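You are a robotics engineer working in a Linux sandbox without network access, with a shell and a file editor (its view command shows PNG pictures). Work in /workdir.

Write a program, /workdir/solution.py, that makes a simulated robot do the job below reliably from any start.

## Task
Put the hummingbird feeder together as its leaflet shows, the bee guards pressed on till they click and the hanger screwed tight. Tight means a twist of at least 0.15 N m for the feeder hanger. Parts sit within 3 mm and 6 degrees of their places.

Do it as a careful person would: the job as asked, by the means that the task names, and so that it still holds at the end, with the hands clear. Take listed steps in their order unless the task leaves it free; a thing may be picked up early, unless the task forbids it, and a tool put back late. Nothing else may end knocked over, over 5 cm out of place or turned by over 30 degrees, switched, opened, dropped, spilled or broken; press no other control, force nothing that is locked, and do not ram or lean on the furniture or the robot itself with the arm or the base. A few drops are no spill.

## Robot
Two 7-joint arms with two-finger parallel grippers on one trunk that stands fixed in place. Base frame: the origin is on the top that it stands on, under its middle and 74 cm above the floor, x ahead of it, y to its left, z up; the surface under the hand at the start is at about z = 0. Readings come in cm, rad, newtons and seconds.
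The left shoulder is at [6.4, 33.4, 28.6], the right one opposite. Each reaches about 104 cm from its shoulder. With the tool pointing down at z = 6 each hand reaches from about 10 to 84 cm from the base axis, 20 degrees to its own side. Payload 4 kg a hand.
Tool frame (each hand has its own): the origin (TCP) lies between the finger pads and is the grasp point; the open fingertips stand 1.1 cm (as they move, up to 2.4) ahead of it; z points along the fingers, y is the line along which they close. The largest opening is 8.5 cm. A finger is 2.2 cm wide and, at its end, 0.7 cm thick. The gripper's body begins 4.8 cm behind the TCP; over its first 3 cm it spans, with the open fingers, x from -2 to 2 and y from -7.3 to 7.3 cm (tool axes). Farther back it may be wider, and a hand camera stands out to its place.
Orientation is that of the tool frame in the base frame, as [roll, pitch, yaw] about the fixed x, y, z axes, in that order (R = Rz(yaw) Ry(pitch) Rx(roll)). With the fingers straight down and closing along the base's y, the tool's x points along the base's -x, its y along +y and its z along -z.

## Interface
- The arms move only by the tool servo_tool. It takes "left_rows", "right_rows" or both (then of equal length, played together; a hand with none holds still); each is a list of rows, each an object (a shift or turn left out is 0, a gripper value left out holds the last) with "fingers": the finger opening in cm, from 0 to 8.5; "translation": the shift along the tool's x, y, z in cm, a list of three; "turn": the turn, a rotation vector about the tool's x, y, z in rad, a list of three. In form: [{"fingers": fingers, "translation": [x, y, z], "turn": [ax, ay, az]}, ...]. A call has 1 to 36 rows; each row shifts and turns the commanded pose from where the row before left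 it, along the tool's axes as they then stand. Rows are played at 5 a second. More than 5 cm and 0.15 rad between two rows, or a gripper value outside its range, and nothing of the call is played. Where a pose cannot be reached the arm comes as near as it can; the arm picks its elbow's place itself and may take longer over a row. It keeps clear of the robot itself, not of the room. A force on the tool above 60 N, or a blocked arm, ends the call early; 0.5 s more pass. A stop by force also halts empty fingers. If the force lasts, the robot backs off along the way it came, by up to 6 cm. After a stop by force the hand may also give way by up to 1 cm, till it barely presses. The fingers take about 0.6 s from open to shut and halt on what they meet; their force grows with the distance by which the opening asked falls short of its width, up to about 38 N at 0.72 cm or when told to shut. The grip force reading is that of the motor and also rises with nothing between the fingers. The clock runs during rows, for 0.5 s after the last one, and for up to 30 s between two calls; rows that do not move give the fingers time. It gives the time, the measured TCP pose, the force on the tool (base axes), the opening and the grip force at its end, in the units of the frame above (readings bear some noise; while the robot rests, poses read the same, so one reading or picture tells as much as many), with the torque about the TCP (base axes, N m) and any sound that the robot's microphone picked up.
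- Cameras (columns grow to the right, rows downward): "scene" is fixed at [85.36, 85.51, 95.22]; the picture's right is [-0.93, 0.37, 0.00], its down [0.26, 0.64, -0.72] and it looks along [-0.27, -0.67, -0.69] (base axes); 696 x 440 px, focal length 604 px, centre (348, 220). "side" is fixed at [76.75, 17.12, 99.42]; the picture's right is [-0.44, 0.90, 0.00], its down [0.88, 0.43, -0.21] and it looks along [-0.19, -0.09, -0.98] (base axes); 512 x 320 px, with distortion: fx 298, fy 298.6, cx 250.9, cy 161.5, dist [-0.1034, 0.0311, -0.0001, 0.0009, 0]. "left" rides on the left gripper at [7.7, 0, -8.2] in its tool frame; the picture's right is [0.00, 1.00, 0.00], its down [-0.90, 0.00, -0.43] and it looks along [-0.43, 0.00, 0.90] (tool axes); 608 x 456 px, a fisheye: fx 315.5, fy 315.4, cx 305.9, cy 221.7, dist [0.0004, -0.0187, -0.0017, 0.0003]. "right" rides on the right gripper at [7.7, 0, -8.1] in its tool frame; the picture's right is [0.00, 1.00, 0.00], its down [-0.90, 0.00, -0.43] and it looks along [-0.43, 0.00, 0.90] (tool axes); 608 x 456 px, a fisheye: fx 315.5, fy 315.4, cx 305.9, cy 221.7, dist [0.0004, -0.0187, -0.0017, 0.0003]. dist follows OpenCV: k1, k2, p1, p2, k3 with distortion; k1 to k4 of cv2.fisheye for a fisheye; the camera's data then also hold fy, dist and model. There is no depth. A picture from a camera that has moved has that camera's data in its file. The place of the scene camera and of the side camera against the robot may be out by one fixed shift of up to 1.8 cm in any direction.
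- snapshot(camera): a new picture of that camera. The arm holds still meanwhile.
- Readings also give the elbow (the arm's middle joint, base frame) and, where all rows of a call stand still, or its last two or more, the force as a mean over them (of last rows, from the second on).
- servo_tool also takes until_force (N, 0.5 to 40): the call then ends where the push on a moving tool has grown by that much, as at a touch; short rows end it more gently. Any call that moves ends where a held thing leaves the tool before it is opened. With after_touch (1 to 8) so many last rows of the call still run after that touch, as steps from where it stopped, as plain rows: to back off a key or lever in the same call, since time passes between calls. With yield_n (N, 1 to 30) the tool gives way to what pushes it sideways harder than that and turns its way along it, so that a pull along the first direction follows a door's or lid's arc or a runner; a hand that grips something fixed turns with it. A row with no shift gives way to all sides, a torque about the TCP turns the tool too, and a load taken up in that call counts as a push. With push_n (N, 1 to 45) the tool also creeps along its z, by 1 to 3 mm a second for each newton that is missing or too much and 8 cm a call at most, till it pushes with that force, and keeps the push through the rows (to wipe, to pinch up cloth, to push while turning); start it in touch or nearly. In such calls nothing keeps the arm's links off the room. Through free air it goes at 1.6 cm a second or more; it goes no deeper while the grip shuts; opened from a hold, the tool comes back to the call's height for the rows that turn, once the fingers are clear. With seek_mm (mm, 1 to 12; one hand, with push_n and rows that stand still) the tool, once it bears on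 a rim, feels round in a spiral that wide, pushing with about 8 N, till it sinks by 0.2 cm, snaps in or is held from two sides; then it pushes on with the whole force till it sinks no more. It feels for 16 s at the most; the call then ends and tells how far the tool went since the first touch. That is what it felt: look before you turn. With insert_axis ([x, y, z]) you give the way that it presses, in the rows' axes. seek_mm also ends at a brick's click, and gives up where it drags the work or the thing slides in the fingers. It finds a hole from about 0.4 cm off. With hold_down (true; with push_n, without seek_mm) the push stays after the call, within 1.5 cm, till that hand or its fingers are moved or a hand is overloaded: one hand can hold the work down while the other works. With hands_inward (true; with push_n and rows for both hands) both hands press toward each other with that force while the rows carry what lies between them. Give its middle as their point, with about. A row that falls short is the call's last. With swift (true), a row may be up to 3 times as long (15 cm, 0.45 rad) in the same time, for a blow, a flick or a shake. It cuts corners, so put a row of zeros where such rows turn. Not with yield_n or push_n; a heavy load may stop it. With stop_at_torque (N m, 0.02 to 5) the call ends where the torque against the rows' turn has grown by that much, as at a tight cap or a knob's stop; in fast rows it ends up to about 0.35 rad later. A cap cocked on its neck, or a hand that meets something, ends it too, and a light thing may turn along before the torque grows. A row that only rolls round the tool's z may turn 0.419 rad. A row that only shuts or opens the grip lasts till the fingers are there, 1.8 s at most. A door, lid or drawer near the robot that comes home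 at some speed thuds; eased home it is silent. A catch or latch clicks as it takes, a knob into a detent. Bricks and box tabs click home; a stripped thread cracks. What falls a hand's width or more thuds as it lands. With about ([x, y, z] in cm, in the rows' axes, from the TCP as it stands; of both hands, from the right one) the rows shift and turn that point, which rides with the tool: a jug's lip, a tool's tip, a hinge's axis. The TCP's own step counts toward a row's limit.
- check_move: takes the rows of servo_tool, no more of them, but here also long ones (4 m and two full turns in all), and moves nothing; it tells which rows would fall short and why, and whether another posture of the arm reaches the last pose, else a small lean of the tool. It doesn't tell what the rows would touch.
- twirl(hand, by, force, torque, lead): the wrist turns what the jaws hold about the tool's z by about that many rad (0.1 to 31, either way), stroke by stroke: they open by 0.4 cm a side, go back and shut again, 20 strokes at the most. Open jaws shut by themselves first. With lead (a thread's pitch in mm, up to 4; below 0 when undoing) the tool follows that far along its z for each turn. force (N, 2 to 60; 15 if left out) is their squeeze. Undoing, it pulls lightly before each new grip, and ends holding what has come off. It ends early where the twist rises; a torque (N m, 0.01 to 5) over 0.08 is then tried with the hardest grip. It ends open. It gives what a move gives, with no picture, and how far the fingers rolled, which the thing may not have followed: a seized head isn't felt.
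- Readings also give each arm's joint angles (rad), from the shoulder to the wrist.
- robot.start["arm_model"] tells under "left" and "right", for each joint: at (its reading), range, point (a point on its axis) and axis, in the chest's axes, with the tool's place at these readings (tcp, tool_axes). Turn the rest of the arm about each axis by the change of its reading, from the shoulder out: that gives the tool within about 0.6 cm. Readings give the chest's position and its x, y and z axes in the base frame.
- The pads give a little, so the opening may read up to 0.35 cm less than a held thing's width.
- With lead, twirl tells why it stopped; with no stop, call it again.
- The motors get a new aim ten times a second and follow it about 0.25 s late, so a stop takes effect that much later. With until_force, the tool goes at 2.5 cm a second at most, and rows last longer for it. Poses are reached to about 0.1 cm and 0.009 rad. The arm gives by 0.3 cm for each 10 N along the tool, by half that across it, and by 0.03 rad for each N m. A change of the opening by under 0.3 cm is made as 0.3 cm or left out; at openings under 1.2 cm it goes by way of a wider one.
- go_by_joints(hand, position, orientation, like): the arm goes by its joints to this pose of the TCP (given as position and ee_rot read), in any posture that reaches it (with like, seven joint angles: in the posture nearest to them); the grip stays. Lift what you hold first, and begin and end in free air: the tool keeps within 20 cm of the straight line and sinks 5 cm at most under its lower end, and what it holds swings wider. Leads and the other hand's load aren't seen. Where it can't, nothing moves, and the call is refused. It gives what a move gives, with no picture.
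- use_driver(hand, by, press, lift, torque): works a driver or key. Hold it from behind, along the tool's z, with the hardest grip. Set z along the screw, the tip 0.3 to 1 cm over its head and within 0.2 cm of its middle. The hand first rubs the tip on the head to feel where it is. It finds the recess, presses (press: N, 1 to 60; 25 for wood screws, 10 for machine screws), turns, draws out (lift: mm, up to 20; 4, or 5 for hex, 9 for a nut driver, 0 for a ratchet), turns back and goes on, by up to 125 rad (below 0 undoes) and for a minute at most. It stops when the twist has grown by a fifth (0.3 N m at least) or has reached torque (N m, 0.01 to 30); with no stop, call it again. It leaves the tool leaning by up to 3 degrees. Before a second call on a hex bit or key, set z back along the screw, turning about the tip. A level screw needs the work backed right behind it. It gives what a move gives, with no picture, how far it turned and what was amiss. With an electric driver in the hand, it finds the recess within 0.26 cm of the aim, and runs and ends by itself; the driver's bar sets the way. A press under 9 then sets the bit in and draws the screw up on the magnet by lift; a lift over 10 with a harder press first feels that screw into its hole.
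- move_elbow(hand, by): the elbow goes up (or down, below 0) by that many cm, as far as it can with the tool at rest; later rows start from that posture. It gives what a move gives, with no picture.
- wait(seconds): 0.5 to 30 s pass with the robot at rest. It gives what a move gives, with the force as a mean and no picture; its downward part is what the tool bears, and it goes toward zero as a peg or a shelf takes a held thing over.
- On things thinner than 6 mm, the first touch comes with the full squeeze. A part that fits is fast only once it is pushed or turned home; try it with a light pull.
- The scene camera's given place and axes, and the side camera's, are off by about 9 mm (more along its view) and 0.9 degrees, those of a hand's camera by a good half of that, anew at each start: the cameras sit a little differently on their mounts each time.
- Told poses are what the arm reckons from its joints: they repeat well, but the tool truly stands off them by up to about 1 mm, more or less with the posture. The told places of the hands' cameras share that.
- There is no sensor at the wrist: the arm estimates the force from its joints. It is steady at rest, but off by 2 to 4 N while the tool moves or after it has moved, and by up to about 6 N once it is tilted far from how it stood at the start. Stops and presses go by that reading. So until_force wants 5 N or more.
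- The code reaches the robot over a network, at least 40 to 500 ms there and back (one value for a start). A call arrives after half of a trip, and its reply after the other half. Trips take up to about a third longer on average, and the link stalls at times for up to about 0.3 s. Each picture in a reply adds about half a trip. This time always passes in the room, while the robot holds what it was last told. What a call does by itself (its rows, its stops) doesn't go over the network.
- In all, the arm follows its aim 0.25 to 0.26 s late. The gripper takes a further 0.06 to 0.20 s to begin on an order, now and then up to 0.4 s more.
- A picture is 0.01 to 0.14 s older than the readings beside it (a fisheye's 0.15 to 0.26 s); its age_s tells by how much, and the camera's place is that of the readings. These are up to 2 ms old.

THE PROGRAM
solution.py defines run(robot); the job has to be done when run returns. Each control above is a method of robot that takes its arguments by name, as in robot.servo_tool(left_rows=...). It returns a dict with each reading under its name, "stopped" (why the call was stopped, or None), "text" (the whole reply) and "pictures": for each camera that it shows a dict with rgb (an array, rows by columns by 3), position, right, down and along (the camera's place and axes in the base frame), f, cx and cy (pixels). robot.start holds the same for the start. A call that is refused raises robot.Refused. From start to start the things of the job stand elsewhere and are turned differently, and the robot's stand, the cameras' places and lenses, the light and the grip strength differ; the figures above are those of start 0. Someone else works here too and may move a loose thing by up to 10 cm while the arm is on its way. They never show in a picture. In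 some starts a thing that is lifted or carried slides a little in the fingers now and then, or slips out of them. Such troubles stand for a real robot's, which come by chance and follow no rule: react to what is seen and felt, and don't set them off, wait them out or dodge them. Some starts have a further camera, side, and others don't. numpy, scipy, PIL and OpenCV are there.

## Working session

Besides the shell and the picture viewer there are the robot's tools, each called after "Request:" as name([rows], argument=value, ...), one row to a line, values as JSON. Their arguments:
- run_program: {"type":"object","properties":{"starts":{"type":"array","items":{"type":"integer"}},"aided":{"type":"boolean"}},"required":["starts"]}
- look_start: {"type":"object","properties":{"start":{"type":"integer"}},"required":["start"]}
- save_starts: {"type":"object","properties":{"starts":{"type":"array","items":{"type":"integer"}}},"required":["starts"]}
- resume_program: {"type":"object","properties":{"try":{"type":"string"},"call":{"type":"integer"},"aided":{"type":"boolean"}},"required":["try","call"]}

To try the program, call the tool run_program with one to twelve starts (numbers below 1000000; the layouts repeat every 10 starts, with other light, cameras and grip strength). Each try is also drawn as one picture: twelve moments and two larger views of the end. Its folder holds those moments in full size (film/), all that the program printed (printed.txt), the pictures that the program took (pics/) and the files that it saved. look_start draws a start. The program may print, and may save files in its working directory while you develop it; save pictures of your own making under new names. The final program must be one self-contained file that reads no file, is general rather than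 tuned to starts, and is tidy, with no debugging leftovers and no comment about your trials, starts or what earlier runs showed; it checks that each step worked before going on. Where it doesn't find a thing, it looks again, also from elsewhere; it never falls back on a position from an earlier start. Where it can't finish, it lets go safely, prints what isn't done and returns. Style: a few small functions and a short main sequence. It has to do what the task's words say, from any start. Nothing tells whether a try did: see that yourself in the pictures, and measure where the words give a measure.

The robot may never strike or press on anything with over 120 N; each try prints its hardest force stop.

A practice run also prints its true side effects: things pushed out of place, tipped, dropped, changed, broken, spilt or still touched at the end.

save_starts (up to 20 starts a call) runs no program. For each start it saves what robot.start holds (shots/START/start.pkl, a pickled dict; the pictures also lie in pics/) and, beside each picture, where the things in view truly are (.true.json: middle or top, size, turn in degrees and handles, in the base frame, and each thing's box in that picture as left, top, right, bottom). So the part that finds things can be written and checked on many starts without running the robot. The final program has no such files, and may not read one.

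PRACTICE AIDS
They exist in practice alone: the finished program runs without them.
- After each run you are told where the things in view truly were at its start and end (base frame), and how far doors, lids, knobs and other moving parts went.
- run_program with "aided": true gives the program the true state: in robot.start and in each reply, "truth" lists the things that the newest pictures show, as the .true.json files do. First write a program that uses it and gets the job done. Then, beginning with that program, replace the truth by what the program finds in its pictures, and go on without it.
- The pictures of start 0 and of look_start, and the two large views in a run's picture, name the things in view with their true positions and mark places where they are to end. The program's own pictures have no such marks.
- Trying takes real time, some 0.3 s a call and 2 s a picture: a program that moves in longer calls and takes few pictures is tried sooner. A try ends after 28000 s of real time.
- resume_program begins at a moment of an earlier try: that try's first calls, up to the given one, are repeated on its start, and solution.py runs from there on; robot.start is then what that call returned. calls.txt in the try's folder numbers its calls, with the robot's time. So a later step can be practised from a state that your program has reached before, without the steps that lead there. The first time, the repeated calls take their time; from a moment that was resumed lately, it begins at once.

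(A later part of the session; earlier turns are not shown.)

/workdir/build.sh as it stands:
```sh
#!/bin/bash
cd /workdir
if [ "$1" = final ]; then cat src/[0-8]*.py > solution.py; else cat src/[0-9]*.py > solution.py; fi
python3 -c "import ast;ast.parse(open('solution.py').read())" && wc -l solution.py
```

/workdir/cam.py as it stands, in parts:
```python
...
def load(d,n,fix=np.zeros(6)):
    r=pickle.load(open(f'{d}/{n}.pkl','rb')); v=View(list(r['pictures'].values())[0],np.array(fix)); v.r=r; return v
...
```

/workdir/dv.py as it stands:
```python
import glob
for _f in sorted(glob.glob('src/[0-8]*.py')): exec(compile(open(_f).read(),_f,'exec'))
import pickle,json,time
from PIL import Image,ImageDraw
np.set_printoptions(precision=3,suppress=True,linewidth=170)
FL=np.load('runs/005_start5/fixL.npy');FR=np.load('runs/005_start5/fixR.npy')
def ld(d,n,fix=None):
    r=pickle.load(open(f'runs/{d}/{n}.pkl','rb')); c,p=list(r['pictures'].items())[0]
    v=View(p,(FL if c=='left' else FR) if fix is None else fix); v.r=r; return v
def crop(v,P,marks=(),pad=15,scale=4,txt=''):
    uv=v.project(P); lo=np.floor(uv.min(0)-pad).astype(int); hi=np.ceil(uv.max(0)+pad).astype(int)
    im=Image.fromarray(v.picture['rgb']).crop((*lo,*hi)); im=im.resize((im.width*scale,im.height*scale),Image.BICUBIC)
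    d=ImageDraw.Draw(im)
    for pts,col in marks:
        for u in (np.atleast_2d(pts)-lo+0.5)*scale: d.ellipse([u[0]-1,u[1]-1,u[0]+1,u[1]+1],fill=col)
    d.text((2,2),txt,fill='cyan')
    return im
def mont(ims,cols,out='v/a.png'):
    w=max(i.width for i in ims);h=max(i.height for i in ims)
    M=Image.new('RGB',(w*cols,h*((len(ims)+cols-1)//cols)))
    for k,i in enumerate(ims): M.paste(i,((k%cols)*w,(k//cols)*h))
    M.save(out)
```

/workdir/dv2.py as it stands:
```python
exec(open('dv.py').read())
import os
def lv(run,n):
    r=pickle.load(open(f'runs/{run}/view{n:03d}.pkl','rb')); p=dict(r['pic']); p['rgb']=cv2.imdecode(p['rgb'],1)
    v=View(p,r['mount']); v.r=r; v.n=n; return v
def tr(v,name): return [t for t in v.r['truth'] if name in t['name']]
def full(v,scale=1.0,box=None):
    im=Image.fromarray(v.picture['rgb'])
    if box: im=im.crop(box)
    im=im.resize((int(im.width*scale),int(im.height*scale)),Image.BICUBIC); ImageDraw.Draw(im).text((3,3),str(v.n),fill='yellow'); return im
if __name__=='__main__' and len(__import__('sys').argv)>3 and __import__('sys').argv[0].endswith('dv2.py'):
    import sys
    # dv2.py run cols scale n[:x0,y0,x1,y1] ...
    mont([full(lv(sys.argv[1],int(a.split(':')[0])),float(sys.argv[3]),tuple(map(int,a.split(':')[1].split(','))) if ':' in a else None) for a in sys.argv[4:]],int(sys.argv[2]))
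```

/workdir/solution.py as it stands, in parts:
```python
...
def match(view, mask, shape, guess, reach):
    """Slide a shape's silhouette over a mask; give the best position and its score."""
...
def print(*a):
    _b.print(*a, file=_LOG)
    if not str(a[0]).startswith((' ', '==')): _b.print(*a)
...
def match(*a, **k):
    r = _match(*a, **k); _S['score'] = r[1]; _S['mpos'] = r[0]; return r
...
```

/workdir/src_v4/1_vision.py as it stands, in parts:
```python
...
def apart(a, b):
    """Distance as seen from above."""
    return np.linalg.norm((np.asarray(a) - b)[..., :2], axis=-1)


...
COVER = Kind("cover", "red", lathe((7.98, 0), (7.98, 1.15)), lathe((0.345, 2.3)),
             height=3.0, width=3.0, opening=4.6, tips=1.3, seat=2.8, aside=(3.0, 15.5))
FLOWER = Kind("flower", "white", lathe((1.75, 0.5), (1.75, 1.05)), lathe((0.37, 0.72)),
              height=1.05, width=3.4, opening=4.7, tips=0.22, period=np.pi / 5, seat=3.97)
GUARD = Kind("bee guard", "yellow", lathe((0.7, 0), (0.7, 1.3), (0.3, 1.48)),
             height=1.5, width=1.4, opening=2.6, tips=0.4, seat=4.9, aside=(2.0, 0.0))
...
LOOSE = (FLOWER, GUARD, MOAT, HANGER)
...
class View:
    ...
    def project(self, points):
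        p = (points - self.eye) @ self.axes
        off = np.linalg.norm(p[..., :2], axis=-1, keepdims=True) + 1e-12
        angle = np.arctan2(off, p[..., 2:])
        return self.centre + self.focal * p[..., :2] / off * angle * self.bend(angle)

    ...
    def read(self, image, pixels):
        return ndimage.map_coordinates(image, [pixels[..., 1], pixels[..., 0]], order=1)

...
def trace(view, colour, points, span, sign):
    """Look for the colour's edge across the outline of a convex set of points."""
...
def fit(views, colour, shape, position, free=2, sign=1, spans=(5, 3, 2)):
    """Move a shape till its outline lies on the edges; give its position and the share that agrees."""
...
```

```bash
cd /workdir && python3 - <<'EOF'
import re,glob,pickle,numpy as np
for f in sorted(glob.glob('runs/038_start*/log.txt')):
    for l in open(f):
        m=re.match(r'  ! measure \[v(\d+) (.*?) \[(.*?)\]\]',l)
        if m:
            r=pickle.load(open(f.replace('log.txt','view%03d.pkl'%int(m.group(1))),'rb')); g=np.array(m.group(3).split(),float)
            c=[t['centre'] for t in r['truth'] if m.group(2).split()[-1] in t['name']]
            print(f[5:16],m.group(1),m.group(2),g,'tcp z',r['tcp'][2],'nearest true',min(c,key=lambda c:np.hypot(*(np.array(c)-g)[:2])) if c else None)
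EOF
./build.sh final; python3 -m pyflakes solution.py 2>&1 | head; awk 'length>120' solution.py | wc -l
```

```text
038_start54 58 flower [59.01 14.52 -0.  ] tcp z 6.14 nearest true [61.8, 6.6, 0.5]
038_start56 86 bee guard [43.19 19.    0.  ] tcp z 6.39 nearest true [34.3, 19.3, 0.8]
038_start61 69 bee guard [35.83 15.43  0.  ] tcp z 2.81 nearest true [35.8, 15.6, 0.8]
038_start62 33 flower [46.89 -2.44  7.99] tcp z 10.55 nearest true [46.9, -2.4, 8.9]
038_start63 69 bee guard [40.5  14.95  0.  ] tcp z 2.83 nearest true [40.5, 15.0, 0.8]
038_start64 86 bee guard [31.69  9.98  0.  ] tcp z 6.39 nearest true [36.0, 9.9, 0.8]
984 solution.py
python3.13: No module named pyflakes
1
```

```bash
cd /workdir && cat > t56.py <<'EOF'
exec(open('dv2.py').read())
ims=[]
for run,n,kind in (('038_start61',69,GUARD),('038_start63',69,GUARD),('038_start62',33,FLOWER),('038_start60',69,GUARD)):
    v=lv(run,n); r=v.r
    if not r['load']: print(run,'no load'); continue
    e=r['tcp']+r['R']@r['load'][1]
    shape=kind.shape if kind.hole is None else kind.hole; sign=1 if kind.hole is None else -1
    p,sh=fit([v],kind.colour,shape,e,sign=sign,spans=(5,3,2) if sign>0 else (4,3,2))
    rim,nm,edge=trace(v,kind.colour,shape+p,2,sign)
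    print(run,e,p,sh,r['yaw'],r['lean'],r['width'])
    ims.append(crop(v,kind.shape+e,[(edge,'red'),(v.project(shape+e)[::3],'cyan')],pad=25,scale=4,txt=run))
mont(ims,4)
EOF
python3 t56.py; grep -h "check_hold" -B1 runs/038_start*/log.txt | grep "measure.*guard" | grep -o "share [0-9.]*" | sort | awk '{print $2}' | head -14 | tr '\n' ' '
```

```text
038_start61 [35.835 15.43   0.   ] [35.864 15.474  0.   ] 0.3472222222222222 -1.4000000000000001 0.0 1.4
038_start63 [40.502 14.949  0.   ] [40.571 14.88   0.   ] 0.2916666666666667 0.0 0.0 1.4
038_start62 [46.89  -2.441  7.99 ] [46.977 -2.394  7.99 ] 0.1388888888888889 0.7295584511210867 0.0 3.4
038_start60 [39.124 14.619  0.   ] [39.13  14.595  0.   ] 0.7916666666666666 0.0 0.0 1.4
0.36 0.60 0.60 0.60 0.62 0.68 0.68 0.71 0.71 0.71 0.72 0.72 0.72 0.72 
```

View /workdir/v/a.png

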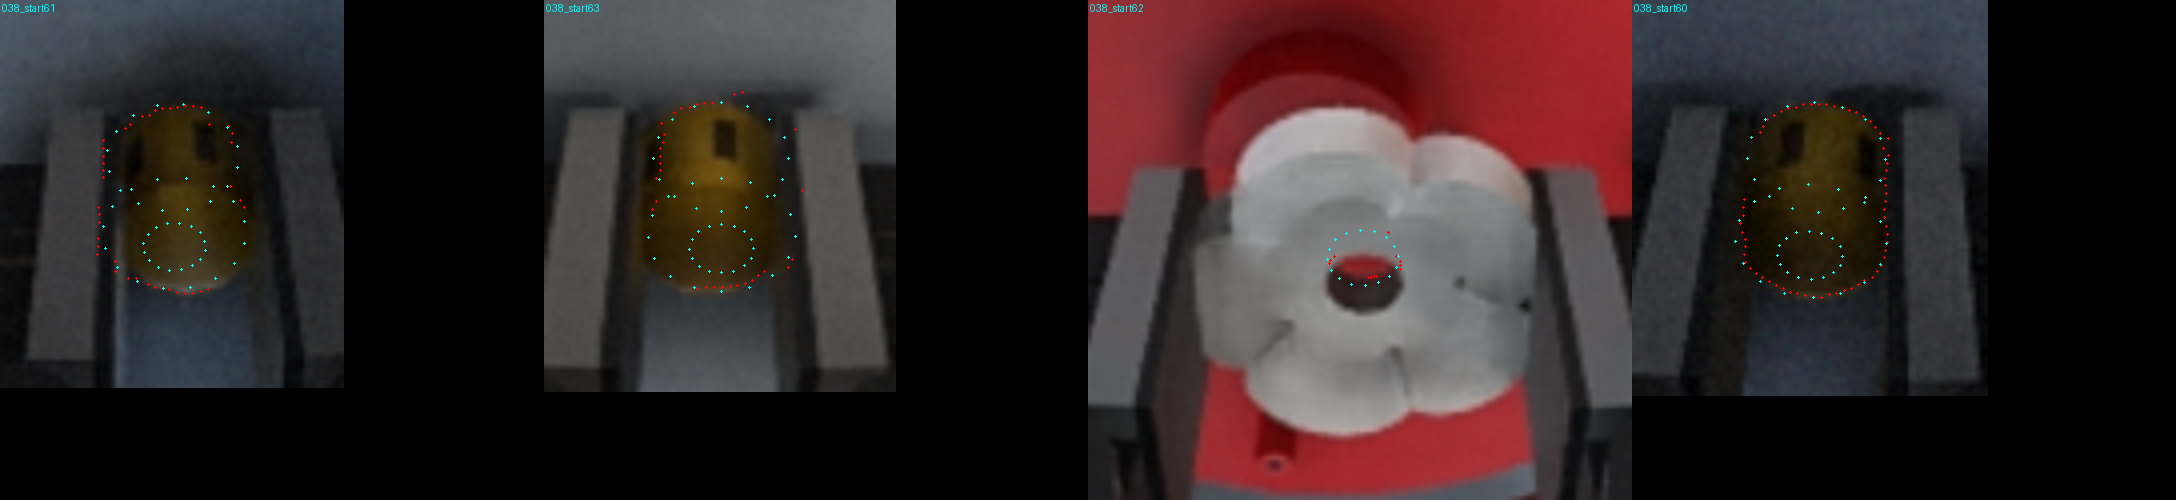

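```bash
cd /workdir && cat > t57.py <<'EOF'
exec(open('dv2.py').read())
import glob
K={k.name:k for k in (COVER,*LOOSE)}
res={}
for d in sorted(glob.glob('runs/038_start*')):
    prev=None
    for f in sorted(glob.glob(d+'/view*.pkl')):
        r=pickle.load(open(f,'rb'))
        if r['load'] and not prev:
            v=lv(d[5:],int(f[-7:-4])); kind=K[r['load'][0]]; row=[]
            for m in ([1,1,1],[1,0,1]):
                e=r['tcp']+r['R']@(r['load'][1]*m)
                p,sh=fit([v],kind.colour,kind.shape,e) if kind.hole is None else fit([v],kind.colour,kind.hole,e,sign=-1,spans=(4,3,2))
                row+=[sh,apart(p,e)]
            res.setdefault(kind.name,[]).append(row+[((p-r['tcp'])@r['R'])[1]])
        prev=r['load']
for k,v in res.items():
    v=np.array(v); print(k,len(v),'old share min',np.sort(v[:,0])[:3],'off max %.2f'%v[:,1].max(),'| new',np.sort(v[:,2])[:3],'off max %.2f'%v[:,3].max(),'y mean %.2f sd %.2f'%(v[:,4].mean(),v[:,4].std()))
EOF
python3 t57.py
```

```text
cover 12 old share min [0.764 0.764 0.944] off max 0.13 | new [0.764 0.792 0.986] off max 0.10 y mean 0.02 sd 0.03
flower 50 old share min [1. 1. 1.] off max 0.18 | new [1. 1. 1.] off max 0.13 y mean 0.01 sd 0.05
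bee guard 51 old share min [0.292 0.347 0.361] off max 0.16 | new [0.347 0.486 0.569] off max 0.14 y mean 0.01 sd 0.06
ant moat 12 old share min [0.569 0.861 0.875] off max 0.16 | new [0.583 0.889 0.889] off max 0.12 y mean 0.00 sd 0.06
hanger 12 old share min [0.736 0.764 0.764] off max 0.09 | new [0.736 0.764 0.764] off max 0.09 y mean -0.02 sd 0.04
```

```bash
cd /workdir; ls; wc -l src/*; cat src/2_hand.py
```

```text
build.sh
cam.py
devlib.py
ds.py
dv.py
dv2.py
e1.py
e10.py
e11.py
e12.py
e2.py
e3.py
e4.py
e5.py
e6.py
e7.py
e8.py
e9.py
ed.py
mont.py
o1.txt
o2.txt
pics
pk.py
rep.sh
rig.py
rigA.py
rigB.py
rigC.py
rigD.py
rigE.py
rigF.py
runs
runs_latest.sh
shots
sol_016.py
solution.py
src
src_v3
src_v4
start0
t1.py
t10.py
t11.py
t12.py
t2.py
t20.py
t21.py
t22.py
t23.py
t24.py
t25.py
t26.py
t27.py
t28.py
t29.py
t3.py
t30.py
t31.py
t4.py
t40.py
t41.py
t42.py
t43.py
t44.py
t45.py
t46.py
t47.py
t48.py
t49.py
t5.py
t50.py
t51.py
t52.py
t53.py
t54.py
t55.py
t56.py
t57.py
t6.py
t7.py
t8.py
t9.py
v
  330 src/1_vision.py
  152 src/2_hand.py
  502 src/3_steps.py
   97 src/9_dev.py
 1081 total


# ------------------------------------------------------------------ the hands

CLEAR = 12.0        # height that passes over all that stands on the table
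WRIST = 31.0        # from the wrist's middle to the TCP
READY_JOINTS = [0.0, 0.4, 0.0, 1.4, 0.0, 1.35, 0.0]


def attitude(yaw, lean):
    """Tool axes with the fingers down, the camera toward yaw and the body leaning that way."""
    return Rotation.from_euler("xyz", [np.pi, lean, yaw]).as_matrix()


def finger_length(opening):
    """How far the fingertips stand ahead of the TCP."""
    return np.interp(opening, [1.4, 3.0, 3.6, 4.8, 8.5], [2.45, 2.38, 2.33, 2.15, 1.1])


@dataclass
class Load:
    """What a hand holds, where it can be set down and how it sits in the fingers."""
    kind: Kind
    home: tuple                 # position, yaw and lean of the hand for setting it down
    offset: np.ndarray = None
    turn: float = 0.0


class Hand:
    """One arm with its gripper and its camera."""

    def __init__(self, robot, side):
        self.robot, self.side, self.reply = robot, side, robot.start
        self.outward = 1.0 if side == "left" else -1.0
        self.shoulder = np.array([6.4, 33.4 * self.outward, 28.6])
        _, self.lean, self.yaw = self.reading("ee_rot")
        self.mount = np.zeros(6)
        self.load = None
        self.failures = 0
        self.clicked = False

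    def reading(self, name):
        return np.array(self.reply[f"{self.side}_{name}"], float)

    @property
    def position(self):
        return self.reading("position")

    @property
    def axes(self):
        return Rotation.from_euler("xyz", self.reading("ee_rot")).as_matrix()

    def servo(self, rows, **options):
        self.reply = self.robot.servo_tool(**{f"{self.side}_rows": rows}, **options)
        self.clicked |= "snap" in str(self.reply.get("heard"))

    def rows_to(self, position, yaw, lean, step):
        roll, pitch, now = self.reading("ee_rot")
        start = np.append(self.position, [roll % (2 * np.pi), pitch, self.yaw + wrap(now - self.yaw, 2 * np.pi)])
        goal = np.append(position, [np.pi, lean, yaw])
        count = 1 + int(max(np.linalg.norm((goal - start)[:3]) / step, np.abs(goal - start)[3:].sum() / 0.14))
        poses = np.linspace(start, goal, count + 1)
        turns = Rotation.from_euler("xyz", poses[:, 3:])
        return [{"translation": shift.tolist(), "turn": turn.tolist()} for shift, turn in zip(
            turns[:-1].inv().apply(np.diff(poses[:, :3], axis=0)), (turns[:-1].inv() * turns[1:]).as_rotvec())]

    def reaches(self, position, yaw, lean):
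        wrist = position - WRIST * attitude(yaw, lean)[:, 2]
        return 25.5 < np.linalg.norm(wrist - self.shoulder) < 70.5 and wrist[1] * self.outward < 43

    def slide(self, position, yaw=None, lean=None, step=4.0, fingers=None, **options):
        """Move straight toward a pose, as far as it goes."""
        yaw, lean = self.yaw if yaw is None else yaw, self.lean if lean is None else lean
        rows = self.rows_to(position, yaw, lean, step)
        self.yaw, self.lean = yaw, lean
        if fingers is not None:
            rows[0]["fingers"] = fingers
        for first in range(0, len(rows), 36):
            self.servo(rows[first:first + 36], **options)
            if self.reply["stopped"]:
                break

    def go(self, position, yaw=None, lean=None, within=0.5, **options):
        """Move straight to a pose and check that the hand is there."""
        for _ in range(3):
            self.slide(position, yaw, lean, **options)
            if self.reply["stopped"]:
                raise Trouble(f"the {self.side} hand was stopped: {self.reply['stopped']}")
            miss = np.linalg.norm(self.position - position)
            askew = Rotation.from_matrix(self.axes.T @ attitude(self.yaw, self.lean)).magnitude()
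            if miss < within and askew < 0.02:
                return
        if miss > max(within, 0.25) or askew > 0.04:
            raise Trouble(f"the {self.side} hand does not reach there")

    def feel_down(self, position):
        """Sink gently to a place, or onto what is in the way; a first touch may be the reading's noise."""
        for _ in range(2):
            self.slide(position - 0.2 * UP, step=0.25, until_force=6)
            if self.position[2] < position[2] + 0.25:
                break

    def nudge(self, shift, **options):
        """Shift the pose that the arm is told, whether or not the hand can follow."""
        self.servo([{"translation": (shift @ self.axes / 2).tolist()}] * 2, **options)

    def roll(self, angle, step, **options):
        """Turn about the fingers, clockwise as seen from above."""
        count = 1 + int(abs(angle) / step)
        self.servo([{"turn": [0.0, 0.0, angle / count]}] * count, **options)
        self.yaw += wrap(self.reading("ee_rot")[2] - self.yaw + angle / 2, 2 * np.pi) - angle / 2

    def rise(self, z):
        if self.position[2] < z:
            self.go(np.append(self.position[:2], z))

    def grip(self, opening):
        self.servo([{"fingers": opening}])

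    def look(self):
        self.reply = self.robot.wait(seconds=0.5)
        return View(self.robot.snapshot(camera=self.side)["pictures"][self.side], self.mount)

    def swing(self, position, yaw, lean, roll=np.pi):
        """Go through free air to a pose, in the posture that the arm works from."""
        self.reply = self.robot.go_by_joints(hand=self.side, position=list(map(float, position)),
                                             orientation=[roll, float(lean), float(yaw)], like=READY_JOINTS)
        self.yaw, self.lean = yaw, lean

    def ready(self):
        """Bring the arm to its waiting place."""
        for _ in range(int((42.0 - self.position[2]) / 8.0)):
            self.nudge(8.0 * UP)
        self.swing([46.0, 30.0 * self.outward, 34.0], 0.0, 0.0)

    def park(self):
        self.rise(20.0)
        self.go([42.0, 36.0 * self.outward, 30.0], 0.0, 0.0)

    def let_go(self):
        """Set down what the fingers still hold, and get clear."""
        load, self.load = self.load, None
        self.reply = self.robot.wait(seconds=0.5)
        if load and self.reading("width") > load.kind.width - 0.25:
            home, yaw, lean = load.home
            if apart(self.position, home) > 1:
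                self.slide(np.append(self.position[:2], max(self.position[2], home[2] + CLEAR)))
                self.slide(home + CLEAR * UP, yaw, lean)
            self.slide(home + UP, step=1.0, until_force=10)
            self.feel_down(home)
        self.grip(load.kind.opening if load else float(np.clip(self.reading("width"), HANGER.opening, 8.5)))
        self.slide(np.append(self.position[:2], 24.0))
```

```bash
cd /workdir; cat src/3_steps.py
```

```text
# ------------------------------------------------------------- finding things

class Feeder:
    """Where the feeder stands, as last seen."""

    def __init__(self):
        self.position = None    # of the cover's underside, once it is on
        self.spoke = 0.0

    def update(self, view):
        position, share = fit([view], "red", COVER.shape, self.position, spans=(12, 5, 3))
        if share < 0.4:
            raise Trouble("the feeder is not where it was")
        self.position = position
        self.spoke += wrap(spoke_angle(view, position) - self.spoke, np.pi / 2)

    def confirm(self, view):
        """See from close by that nobody has moved it since the last look."""
        position, share = fit([view], "red", COVER.shape, self.position, spans=(8, 5, 3))
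        if share < 0.15 or apart(position, self.position) > 0.5:
            raise Trouble("the feeder has been moved")

    def places(self, kind):
        points = post_tips(self.position, self.spoke) if kind in (FLOWER, GUARD) else [self.position]
        return [np.append(point[:2], kind.seat) for point in points]


def survey(hand):
    """Pictures of this hand's side of the table, from other and more places after failures."""
    x = (40.0, 46.0, 37.0)[hand.failures % 3]
    sides = np.array([26.0, 14.0, 2.0, -10.0][:3 + (hand.failures > 1)]) - (0.0, 5.0)[hand.failures % 2]
    hand.ready()
    views = []
    for y in sides:
        hand.go([x, y * hand.outward, 28.0], 0.0, -0.3, fingers=8.5)
        views.append(hand.look())
    return views


def choose(hand, found, kind):
    """One of the found parts that the hand can reach; another one after each failure."""
    found = [position for position in found
             if any(hand.reaches(position + CLEAR * UP, 0.0, lean) for lean in (-0.25, 0.25))]
    if not found:
        raise Trouble(f"no {kind.name} is in sight")
    return found[hand.failures % len(found)]


def surroundings(parts, nearest=34.0):
    """Points on the given things, on the leaflet that leans back behind them and on the railing at the left."""
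    points = np.concatenate([np.empty((0, 3)), *parts])
    foot = points[abs(points[:, 1]) < 20, 0].min(initial=min(nearest, 34.0)) - 2.8
    leaflet = [(foot - z / 2, y, z) for z in range(27) for y in range(-26, 27)]
    return np.vstack([points, leaflet, [(x, 49, z) for z in range(0, 23, 2) for x in range(20, 80, 2)]])


def find_part(hand, feeder, kind):
    """A loose part of that kind, if need be one half hidden by the perch ring, and the obstacles round it."""
    views = survey(hand)
    loose = {other: [p for p in agree(views, other, 0.0, 0.64) if apart(p, feeder.position) > 8] for other in LOOSE}
    if hand.failures and not loose[kind]:
        loose[kind] = [p for p in agree(views, kind, 0.0, 0.38) if 7.8 < apart(p, feeder.position) < 14]
    guess = choose(hand, loose[kind], kind)
    others = [p + (HANGER_ROOM if other is HANGER else other.shape)
              for other in LOOSE for p in loose[other] if p is not guess]
    return guess, surroundings(others + [feeder.position + FEEDER_ROOM], guess[0] - kind.radius)


def calibrate(hand, height):
    """Find how the camera really sits on the hand, from the dots on the posts of the cover."""
    wide = survey(hand)
    cover = choose(hand, [p - z * UP for z in (0.0, 1.5, -1.5) for p in agree(wide, COVER, height + z)], COVER)
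    views, marks, spoke = [], [], None
    for shift, yaw, lean in (((0, 0, 16), 0, 0), ((0, -2, 10), 1.5, 0), ((-2, 8, 10), 0, -0.4),
                             ((0, 2, 10), -1.5, 0), ((-3, -8, 10), 0, 0)):
        hand.go(cover + shift, yaw, lean)
        view = hand.look()
        guesses = [match(view, view.mask("red"), COVER.shape, cover + z * UP, 55)[0] for z in range(-2, 3)]
        seen, share = max((fit([view], "red", COVER.shape, guess, free=3, spans=(12, 8, 4, 2)) for guess in guesses),
                          key=lambda found: found[1])
        if share < 0.4:
            raise Trouble("the cover is not where it was")
        angle = spoke_angle(view, seen)
        spoke = angle if spoke is None else spoke + wrap(angle - spoke, np.pi / 2)
        dots = [post_dot(view, view.layers["red"], tip, 0.4) for tip in post_tips(seen, spoke)]
        marks += [(view, post, view.project(dot)) for post, dot in enumerate(dots) if dot is not None]
        views.append(view)

    def misses(unknown):
        for view in views:
            view.remount(unknown[:6])
        tips = post_tips(np.append(unknown[6:8], height), unknown[8])
        return np.concatenate([view.project(tips[post]) - pixel for view, post, pixel in marks]
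                              + [unknown[:3] / 3, unknown[3:6] / 0.03])

    rough = least_squares(misses, [*np.zeros(6), *cover[:2], spoke])
    best = least_squares(misses, rough.x, loss="cauchy", f_scale=0.5)
    errors = np.linalg.norm(best.fun[:-6].reshape(-1, 2), axis=1)
    if np.sum(errors < 1.2) < 13:
        raise Trouble("the cover's posts are not seen clearly")
    hand.mount = best.x[:6]


def find_basin(views):
    """The stud that has the basin's rim round it."""
    rims = [(sum(fit([view], "white", BASIN_RIM, stud)[1] for view in views), *stud) for stud in agree(views, STUD, 0.0)]
    if not rims or max(rims)[0] < 1.0:
        raise Trouble("no basin is in sight")
    return np.array(max(rims)[1:])


def stud_top(view, guess):
    rough, score = match(view, view.mask("yellow"), STUD.shape, guess * [1, 1, 0], 14)
    if score < 0.5:
        raise Trouble("the basin's stud is not where it was")
    return fit([view], "yellow", STUD_END, rough, spans=(3, 2, 2))[0] + STUD.height * UP


def inspect(hand, feeder):
    """Look down on the feeder; search for it if it is not there."""
    for search in (False, True):
        if search:
            feeder.position = choose(hand, agree(survey(hand), COVER, COVER.seat), COVER)
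        hand.rise(CLEAR + 2.0)
        hand.go(np.append(feeder.position[:2], 21.0), 0.0, 0.0)
        view = hand.look()
        try:
            feeder.update(view)
            return view
        except Trouble:
            if search:
                raise


def empty_places(hand, feeder, kind):
    view = inspect(hand, feeder)
    mask = ~view.mask("red") if kind is FLOWER else view.mask(kind.colour)
    return [index for index, place in enumerate(feeder.places(kind)) if not seated(view, mask, kind, place)]


def seated(view, mask, kind, place):
    position, score = match(view, mask, kind.shape, place, 8)
    return score > 0.5 and apart(position, place) < 0.6


# --------------------------------------------------------- taking and placing

def grip_pose(kind, position, yaw, lean):
    """Where the TCP has to be for the lowest corner of the pads to bear on a part."""
    tips = position + kind.tips * UP + 1.1 * (abs(np.sin(lean)) * UP - np.sin(lean) * heading(yaw))
    return tips - finger_length(kind.width) * attitude(yaw, lean)[:, 2]


def clear_grips(kind, position, yaws, leans, obstacles, margin=0.0):
    """The pairs of yaw and lean that keep the gripper off the obstacles, the best first."""
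    half = kind.opening / 2
    # boxes from the fingers to the wrist: middle and half depth in x, half width in y, ends in z
    boxes = np.array([(0, 1.1, half + 1.1, -5, 2.5), (0, 2, half + 4, -7, -1.3), (0, 2, 7, -10, -4),
                      (0, 4.2, 4.5, -15, -6.5), (7, 3.5, 3, -15, -5.5), (0, 5.5, 5.5, -37, -14)]).T[..., None]

    def room(yaw, lean):
        x, y, z = ((obstacles - grip_pose(kind, position, yaw, lean)) @ attitude(yaw, lean)).T
        return np.max([abs(x - boxes[0]) - boxes[1], abs(y) - boxes[2], boxes[3] - z, z - boxes[4]], axis=0).min()

    rooms = {(yaw, lean): room(yaw, lean) for yaw in yaws if abs(yaw) < 1.65 for lean in leans}
    return sorted((grip for grip in rooms if rooms[grip] > margin),
                  key=lambda grip: abs(grip[1]) + 0.1 * abs(grip[0]) - min(rooms[grip], margin + 0.8))


def best_grip(hand, kind, positions, yaws, leans, obstacles):
    """The first of the positions with a yaw and a lean that are clear and within reach."""
    for position in positions:
        for yaw, lean in clear_grips(kind, position, yaws, leans, obstacles):
            goal = grip_pose(kind, position, yaw, lean)
            if hand.reaches(goal, yaw, lean) and hand.reaches(way_in(goal, yaw, lean)[0], yaw, lean):
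                return position, yaw, lean
    raise Trouble(f"there is no room for the {kind.name}")


def way_in(goal, yaw, lean):
    """Two stations on the way down to a grip: clear of everything, and a little back along the fingers."""
    near = goal - (3.5 + 2.0 * abs(lean)) * attitude(yaw, lean)[:, 2]
    return np.append(near[:2], goal[2] + CLEAR), near


def way_out(hand):
    for station in way_in(hand.position, hand.yaw, hand.lean)[::-1]:
        hand.go(station, step=2.0)


def approach(hand, kind, position, yaw, lean):
    high, near = way_in(grip_pose(kind, position, yaw, lean), yaw, lean)
    hand.go(high, yaw, lean)
    hand.go(near, until_force=15)


def close_on(hand, kind, position, turn):
    goal = grip_pose(kind, position, hand.yaw, hand.lean)
    hand.go(goal, within=0.15, step=0.5, until_force=10)
    hand.grip(0.0)
    hand.load = Load(kind, (goal, hand.yaw, hand.lean), (position - hand.position) @ hand.axes, turn - hand.yaw)


def take(hand, kind, guess, obstacles):
    """Pick a part up from the table, looking at it again as the hand comes nearer."""
    hand.go(guess + ([1.0, 0.0, 16.0] if kind is HANGER else [-2.0, 0.0, 15.0]), 0.0, 0.0, fingers=kind.opening)
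    view = hand.look()
    rough, _ = match(view, view.mask(kind.colour), kind.shape, guess, 12)
    position, turn = measure(view, kind, rough)
    yaws = wrap(turn + (np.pi / 2 if kind is FLOWER else 0), kind.period) + kind.period * np.arange(-8, 9)
    leans = [0.0] if kind in (COVER, HANGER) else [0.0, -0.25, 0.25, -0.4, 0.4]
    approach(hand, kind, *best_grip(hand, kind, [position], yaws, leans, obstacles))
    close_on(hand, kind, *measure(hand.look(), kind, position))
    check_hold(hand, hand.look(), 0.35)
    way_out(hand)


def check_hold(hand, view, allowed):
    """See that the part is still in the fingers as it was, and note just how it sits."""
    load = hand.load
    if abs(hand.reading("width") - load.kind.width) > 0.25:
        raise Trouble(f"the {load.kind.name} is not in the fingers")
    expected = hand.position + hand.axes @ load.offset
    position, turn = measure(view, load.kind, expected, least=0.35)
    if apart(position, expected) > allowed:
        raise Trouble(f"the {load.kind.name} has shifted in the fingers")
    load.offset, load.turn = (position - hand.position) @ hand.axes, turn - hand.yaw


def bring(hand, place, z, yaw=None, **options):
    """Move so that the held part comes over a place, its underside at that height."""
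    yaw = hand.yaw if yaw is None else yaw
    hand.go(np.append(place[:2], z) - attitude(yaw, hand.lean) @ hand.load.offset, yaw, step=3.0, **options)


def lower(hand, tip):
    """Feel the held part down over the post or stud with that tip; tell whether it went down."""
    bring(hand, tip, STUD.height + 1.0)
    bring(hand, tip, tip[2] + 0.5, within=0.06)
    goal = hand.position - (tip[2] + 0.5 - hand.load.kind.seat) * UP
    hand.feel_down(goal)
    return hand.position[2] < goal[2] + 0.4


def put_on(hand, place, yaw, find_tip, confirm):
    """Carry the held part to its place and set it on; where it is blocked, look again and try close by."""
    kind = hand.load.kind
    beside = place - kind.aside[0] * heading(yaw) - kind.aside[1] * heading(yaw + np.pi / 2)
    bring(hand, beside, CLEAR, yaw)
    for offset in [np.zeros(3), np.zeros(3), *0.13 * heading(yaw + np.arange(4) * np.pi / 2)]:
        bring(hand, beside, STUD.height + 1.2)
        view = hand.look()
        check_hold(hand, view, 0.2)
        tip = find_tip(view) + offset
        if lower(hand, tip):
            confirm(hand.look())
            hand.load = None
            hand.grip(kind.opening)
            return tip
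        bring(hand, tip, STUD.height + 1.2)
    raise Trouble(f"the {kind.name} does not go down")


# ------------------------------------------------- parts that have gone astray

MEETING = np.array([50.0, 0.0, 30.0])
RIGHTWARD = np.array([0.0, -1.0, 0.0])
STANDS = [np.array([x, y, COVER.seat]) for x in range(42, 51) for y in range(-12, 3)]
SPOTS = [np.array([x, y, 0.0]) for x in range(38, 63, 3) for y in range(-18, 34, 3) if np.hypot(x, y - 33) < 69]


def look_round(hand, place):
    hand.ready()
    views = []
    for shift in ((4, 0, 13), (-1, 13, 13), (-1, -13, 13)):
        hand.slide(np.clip(place + shift, -22, [70, 38, 13]), fingers=8.5)
        views.append(hand.look())
    return views


def shared(kind):
    """The grip that leaves room for a second pair of fingers."""
    return replace(kind, tips=0.75, opening=2.0) if kind is GUARD else kind


def hand_over(giver, taker, kind, middle, axis, spot):
    """Show the part's top to the other hand, which takes it by that; its middle and axis are in the giver's axes."""
    yaw = np.pi / 2 if axis[0] < -0.7 else -np.pi / 2
    lean = giver.lean - np.pi / 2 * (axis[2] > 0.7)
    giver.swing(MEETING - attitude(yaw, lean) @ middle, yaw, lean)
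    reach = kind.tips - kind.middle + finger_length(kind.width)
    goal = giver.position + giver.axes @ middle + reach * RIGHTWARD
    taker.grip(kind.opening)
    taker.swing(goal + 16.0 * RIGHTWARD, 0.0, 0.0, roll=-np.pi / 2)
    for short in (8.0, 1.0, 0.0):
        taker.nudge(goal + short * RIGHTWARD - taker.position, until_force=12)
    taker.grip(0.0)
    if kind.width - 0.25 < taker.reading("width") < 2 * kind.radius + 0.25:
        giver.grip(giver.load.kind.opening)
        giver.load, taker.load = None, Load(kind, (grip_pose(kind, spot, 0.0, 0.0), 0.0, 0.0))
    else:
        taker.grip(kind.opening)
    for _ in range(2):
        taker.nudge(8.0 * RIGHTWARD)
    if giver.load:
        raise Trouble(f"the other hand missed the {kind.name}")
    giver.ready()


def set_upright(hand, helper, kind, place, obstacles):
    """Stand a part up if it has fallen over; give the place where it then stands."""
    for _ in range(4):
        middle, axis = examine(look_round(hand, place), kind, place)
        place = middle * [1, 1, 0]
        if axis[2] > 0:
            return place
        if axis[2] < 0:
            grip, yaws, leans = shared(kind), np.arange(-8, 9) * 0.2, [0.2, 0.4]
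        else:
            grip = replace(kind, tips=0.2, opening=2 * kind.radius + 1.3, width=2 * kind.radius)
            place, yaws, leans = place - 1.15 * axis, [wrap(np.arctan2(axis[1], axis[0]), np.pi)], [0.0, 0.3, -0.3]
        hand.grip(grip.opening)
        approach(hand, grip, *best_grip(hand, grip, [place], yaws, leans, obstacles))
        close_on(hand, grip, place, 0.0)
        in_hand = (middle - hand.position) @ hand.axes, axis @ hand.axes
        way_out(hand)
        spots = sorted(SPOTS, key=lambda spot: 0.03 * apart(spot, (52, 16, 0)) - min(apart(obstacles, spot).min(), 7))
        place, _, _ = best_grip(helper, kind, spots, [0.0], [0.0], obstacles)
        try:
            hand_over(hand, helper, shared(kind), *in_hand, place)
        finally:
            helper.let_go()
            helper.park()
    raise Trouble(f"the {kind.name} does not stand upright")


def make_room(hand, feeder, handle, place):
    """Slide the feeder, held by the part on its middle, away from a part that lies too close to it."""
    inspect(hand, feeder)
    stand = max(STANDS, key=lambda stand: min(apart(stand, place), 15) - 0.1 * apart(stand, feeder.position))
    hand.grip(handle.opening)
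    approach(hand, handle, feeder.places(handle)[0], wrap(feeder.spoke, np.pi / 2), 0.0)
    close_on(hand, handle, feeder.places(handle)[0], 0.0)
    hand.load = None
    hand.go(hand.position + stand - feeder.position, step=0.4, until_force=20)
    feeder.position = stand
    hand.grip(handle.opening)
    inspect(hand, feeder)


# ------------------------------------------------------------------ the steps

def put_cover(hand, feeder):
    if feeder.position is None:
        views = survey(hand)
        basin = find_basin(views)
        take(hand, COVER, choose(hand, agree(views, COVER, 0.0), COVER), surroundings([]))
        find_stud = partial(stud_top, guess=basin)
        tip = put_on(hand, basin, 0.0, find_stud, find_stud)
        feeder.position = np.append(tip[:2], COVER.seat)
    if apart(stud_top(inspect(hand, feeder), feeder.position), feeder.position) > 0.4:
        raise Trouble("the cover is not on the stud")


def put_all(hand, helper, feeder, kind):
    """Fill the places for one kind of part, looking after each whether it sits."""

    def find_tip(view):
        feeder.update(view)
        if kind not in (FLOWER, GUARD):
            return stud_top(view, feeder.position)
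        tip = post_dot(view, view.rgb[0], post_tips(feeder.position, feeder.spoke)[empty[0]], 0.35)
        if tip is None:
            raise Trouble("the post's tip is not seen")
        return tip

    empty = empty_places(hand, feeder, kind)
    while empty:
        guess, obstacles = find_part(hand, feeder, kind)
        if hand.failures and apart(guess, feeder.position) < min(11 + hand.failures, 14):
            make_room(hand, feeder, MOAT if kind is HANGER else COVER, guess)
            guess, obstacles = find_part(hand, feeder, kind)
        if hand.failures:
            guess = set_upright(hand, helper, kind, guess, obstacles)
        take(hand, kind, guess, obstacles)
        swing = wrap(feeder.spoke - hand.load.turn - hand.yaw, 2 * np.pi / 5) if kind is FLOWER else 0.0
        put_on(hand, feeder.places(kind)[empty[0]], hand.yaw + swing, find_tip, feeder.confirm)
        hand.rise(hand.position[2] + 5.0)
        before, empty = empty, empty_places(hand, feeder, kind)
        if len(empty) >= len(before):
            raise Trouble(f"the {kind.name} does not sit in its place")


def bear_down(hand, depth):
    """The shift of the told pose that presses straight down, as the arm gives away from its shoulder."""
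    return depth * (0.3 * level_toward(hand.position, hand.shoulder) - UP)


def press_guard(hand, feeder, index):
    """Press a guard home with the shut fingertips, a little toward the feeder's middle."""
    view = inspect(hand, feeder)
    guard, _ = measure(view, GUARD, feeder.places(GUARD)[index])
    touch = guard + (GUARD.height + finger_length(0.0)) * UP
    inward = level_toward(guard, feeder.position)
    hand.go(touch + 2.5 * UP, fingers=0.0)
    free, told, hand.clicked = hand.reading("wrist_force"), np.zeros(3), False
    hand.slide(touch - 0.5 * UP, step=0.3, until_force=5)
    force = hand.reading("wrist_force") - free
    while not hand.clicked and force[2] < 46 and told[2] > -4 and abs(hand.position[2] - touch[2]) < 0.7:
        sideways = (force + 0.1 * force[2] * inward) * [1, 1, 0]
        shift = bear_down(hand, 0.4) + 0.02 * inward + 0.015 * sideways
        hand.nudge(shift)
        told += shift
        force = hand.reading("wrist_force") - free
    hand.nudge(-told)
    if not hand.clicked:
        raise Trouble("a bee guard did not click")


def twist(hand, feeder, angle, step, **options):
    """Bear down on the held hanger and turn it on; tell whether the turn was stopped."""
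    push = bear_down(hand, 1.2)
    hand.nudge(push)
    hand.roll(angle, step, **options)
    if hand.reply["stopped"]:
        hand.slide(np.append(feeder.position[:2], hand.position[2]))
        return True
    hand.nudge(-push)
    return False


def is_tight(hand, feeder):
    """The torque reading wanders, but only a tight hanger drags the pressed feeder round, evenly and each time."""
    feeder.update(hand.look())
    for _ in range(2):
        spoke = feeder.spoke
        stopped = twist(hand, feeder, 0.25, 0.05)
        feeder.update(hand.look())
        if stopped or not 0.1 < spoke - feeder.spoke < 0.35:
            return False
    return True


def tighten(hand, feeder):
    """Screw the hanger down by half turns, pressing the feeder on the table so that it stays."""
    view = inspect(hand, feeder)
    hanger = feeder.places(HANGER)[0]
    yaw = wrap(ring_angle(view, measure(view, HANGER, hanger)[0]) - 0.4, np.pi) + 0.4
    goal = grip_pose(HANGER, hanger, yaw, 0.0)
    hand.go(goal + 4.0 * UP, yaw, fingers=HANGER.opening)
    for _ in range(10):
        hand.go(np.append(feeder.position[:2], goal[2]), within=0.15, until_force=10)
        hand.grip(0.0)
        if abs(hand.reading("width") - HANGER.width) > 0.25:
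            raise Trouble("the hanger's ring is not in the fingers")
        for _ in range(8):
            if twist(hand, feeder, hand.yaw + 1.6, 0.3, stop_at_torque=0.19) and is_tight(hand, feeder):
                hand.grip(HANGER.opening)
                hand.rise(goal[2] + 5.0)
                return
            if hand.yaw < -1.2:
                break
        hand.grip(HANGER.opening)
        hand.roll(-np.pi, 0.4)
    raise Trouble("the hanger does not come tight")


def persist(hand, step, *arguments):
    """Do a step, letting go and beginning anew whenever it fails."""
    for hand.failures in range(16):
        try:
            step(hand, *arguments)
            return True
        except (Trouble, hand.robot.Refused) as trouble:
            print(f"{step.__name__}: {trouble}")
            hand.let_go()
    return False


def run(robot):
    left, right, feeder = Hand(robot, "left"), Hand(robot, "right"), Feeder()
    steps = [
        ("left arm ready", left, Hand.ready),
        ("right camera calibrated", right, calibrate, 0.0),
        ("cover on the basin", right, put_cover, feeder),
        ("right arm out of the way", right, Hand.park),
        ("left camera calibrated", left, calibrate, COVER.seat),
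        ("flowers on the posts", left, put_all, right, feeder, FLOWER),
        ("bee guards on the posts", left, put_all, right, feeder, GUARD),
        *[(f"bee guard {index + 1} pressed home", left, press_guard, feeder, index) for index in range(4)],
        ("ant moat on the stud", left, put_all, right, feeder, MOAT),
        ("hanger on the stud", left, put_all, right, feeder, HANGER),
        ("hanger screwed tight", left, tighten, feeder),
        ("left arm out of the way", left, Hand.park),
    ]
    for number, (_, *step) in enumerate(steps):
        if not persist(*step):
            print("Not done:", "; ".join(name for name, *_ in steps[number:]))
            return
    print("The feeder is put together.")
```

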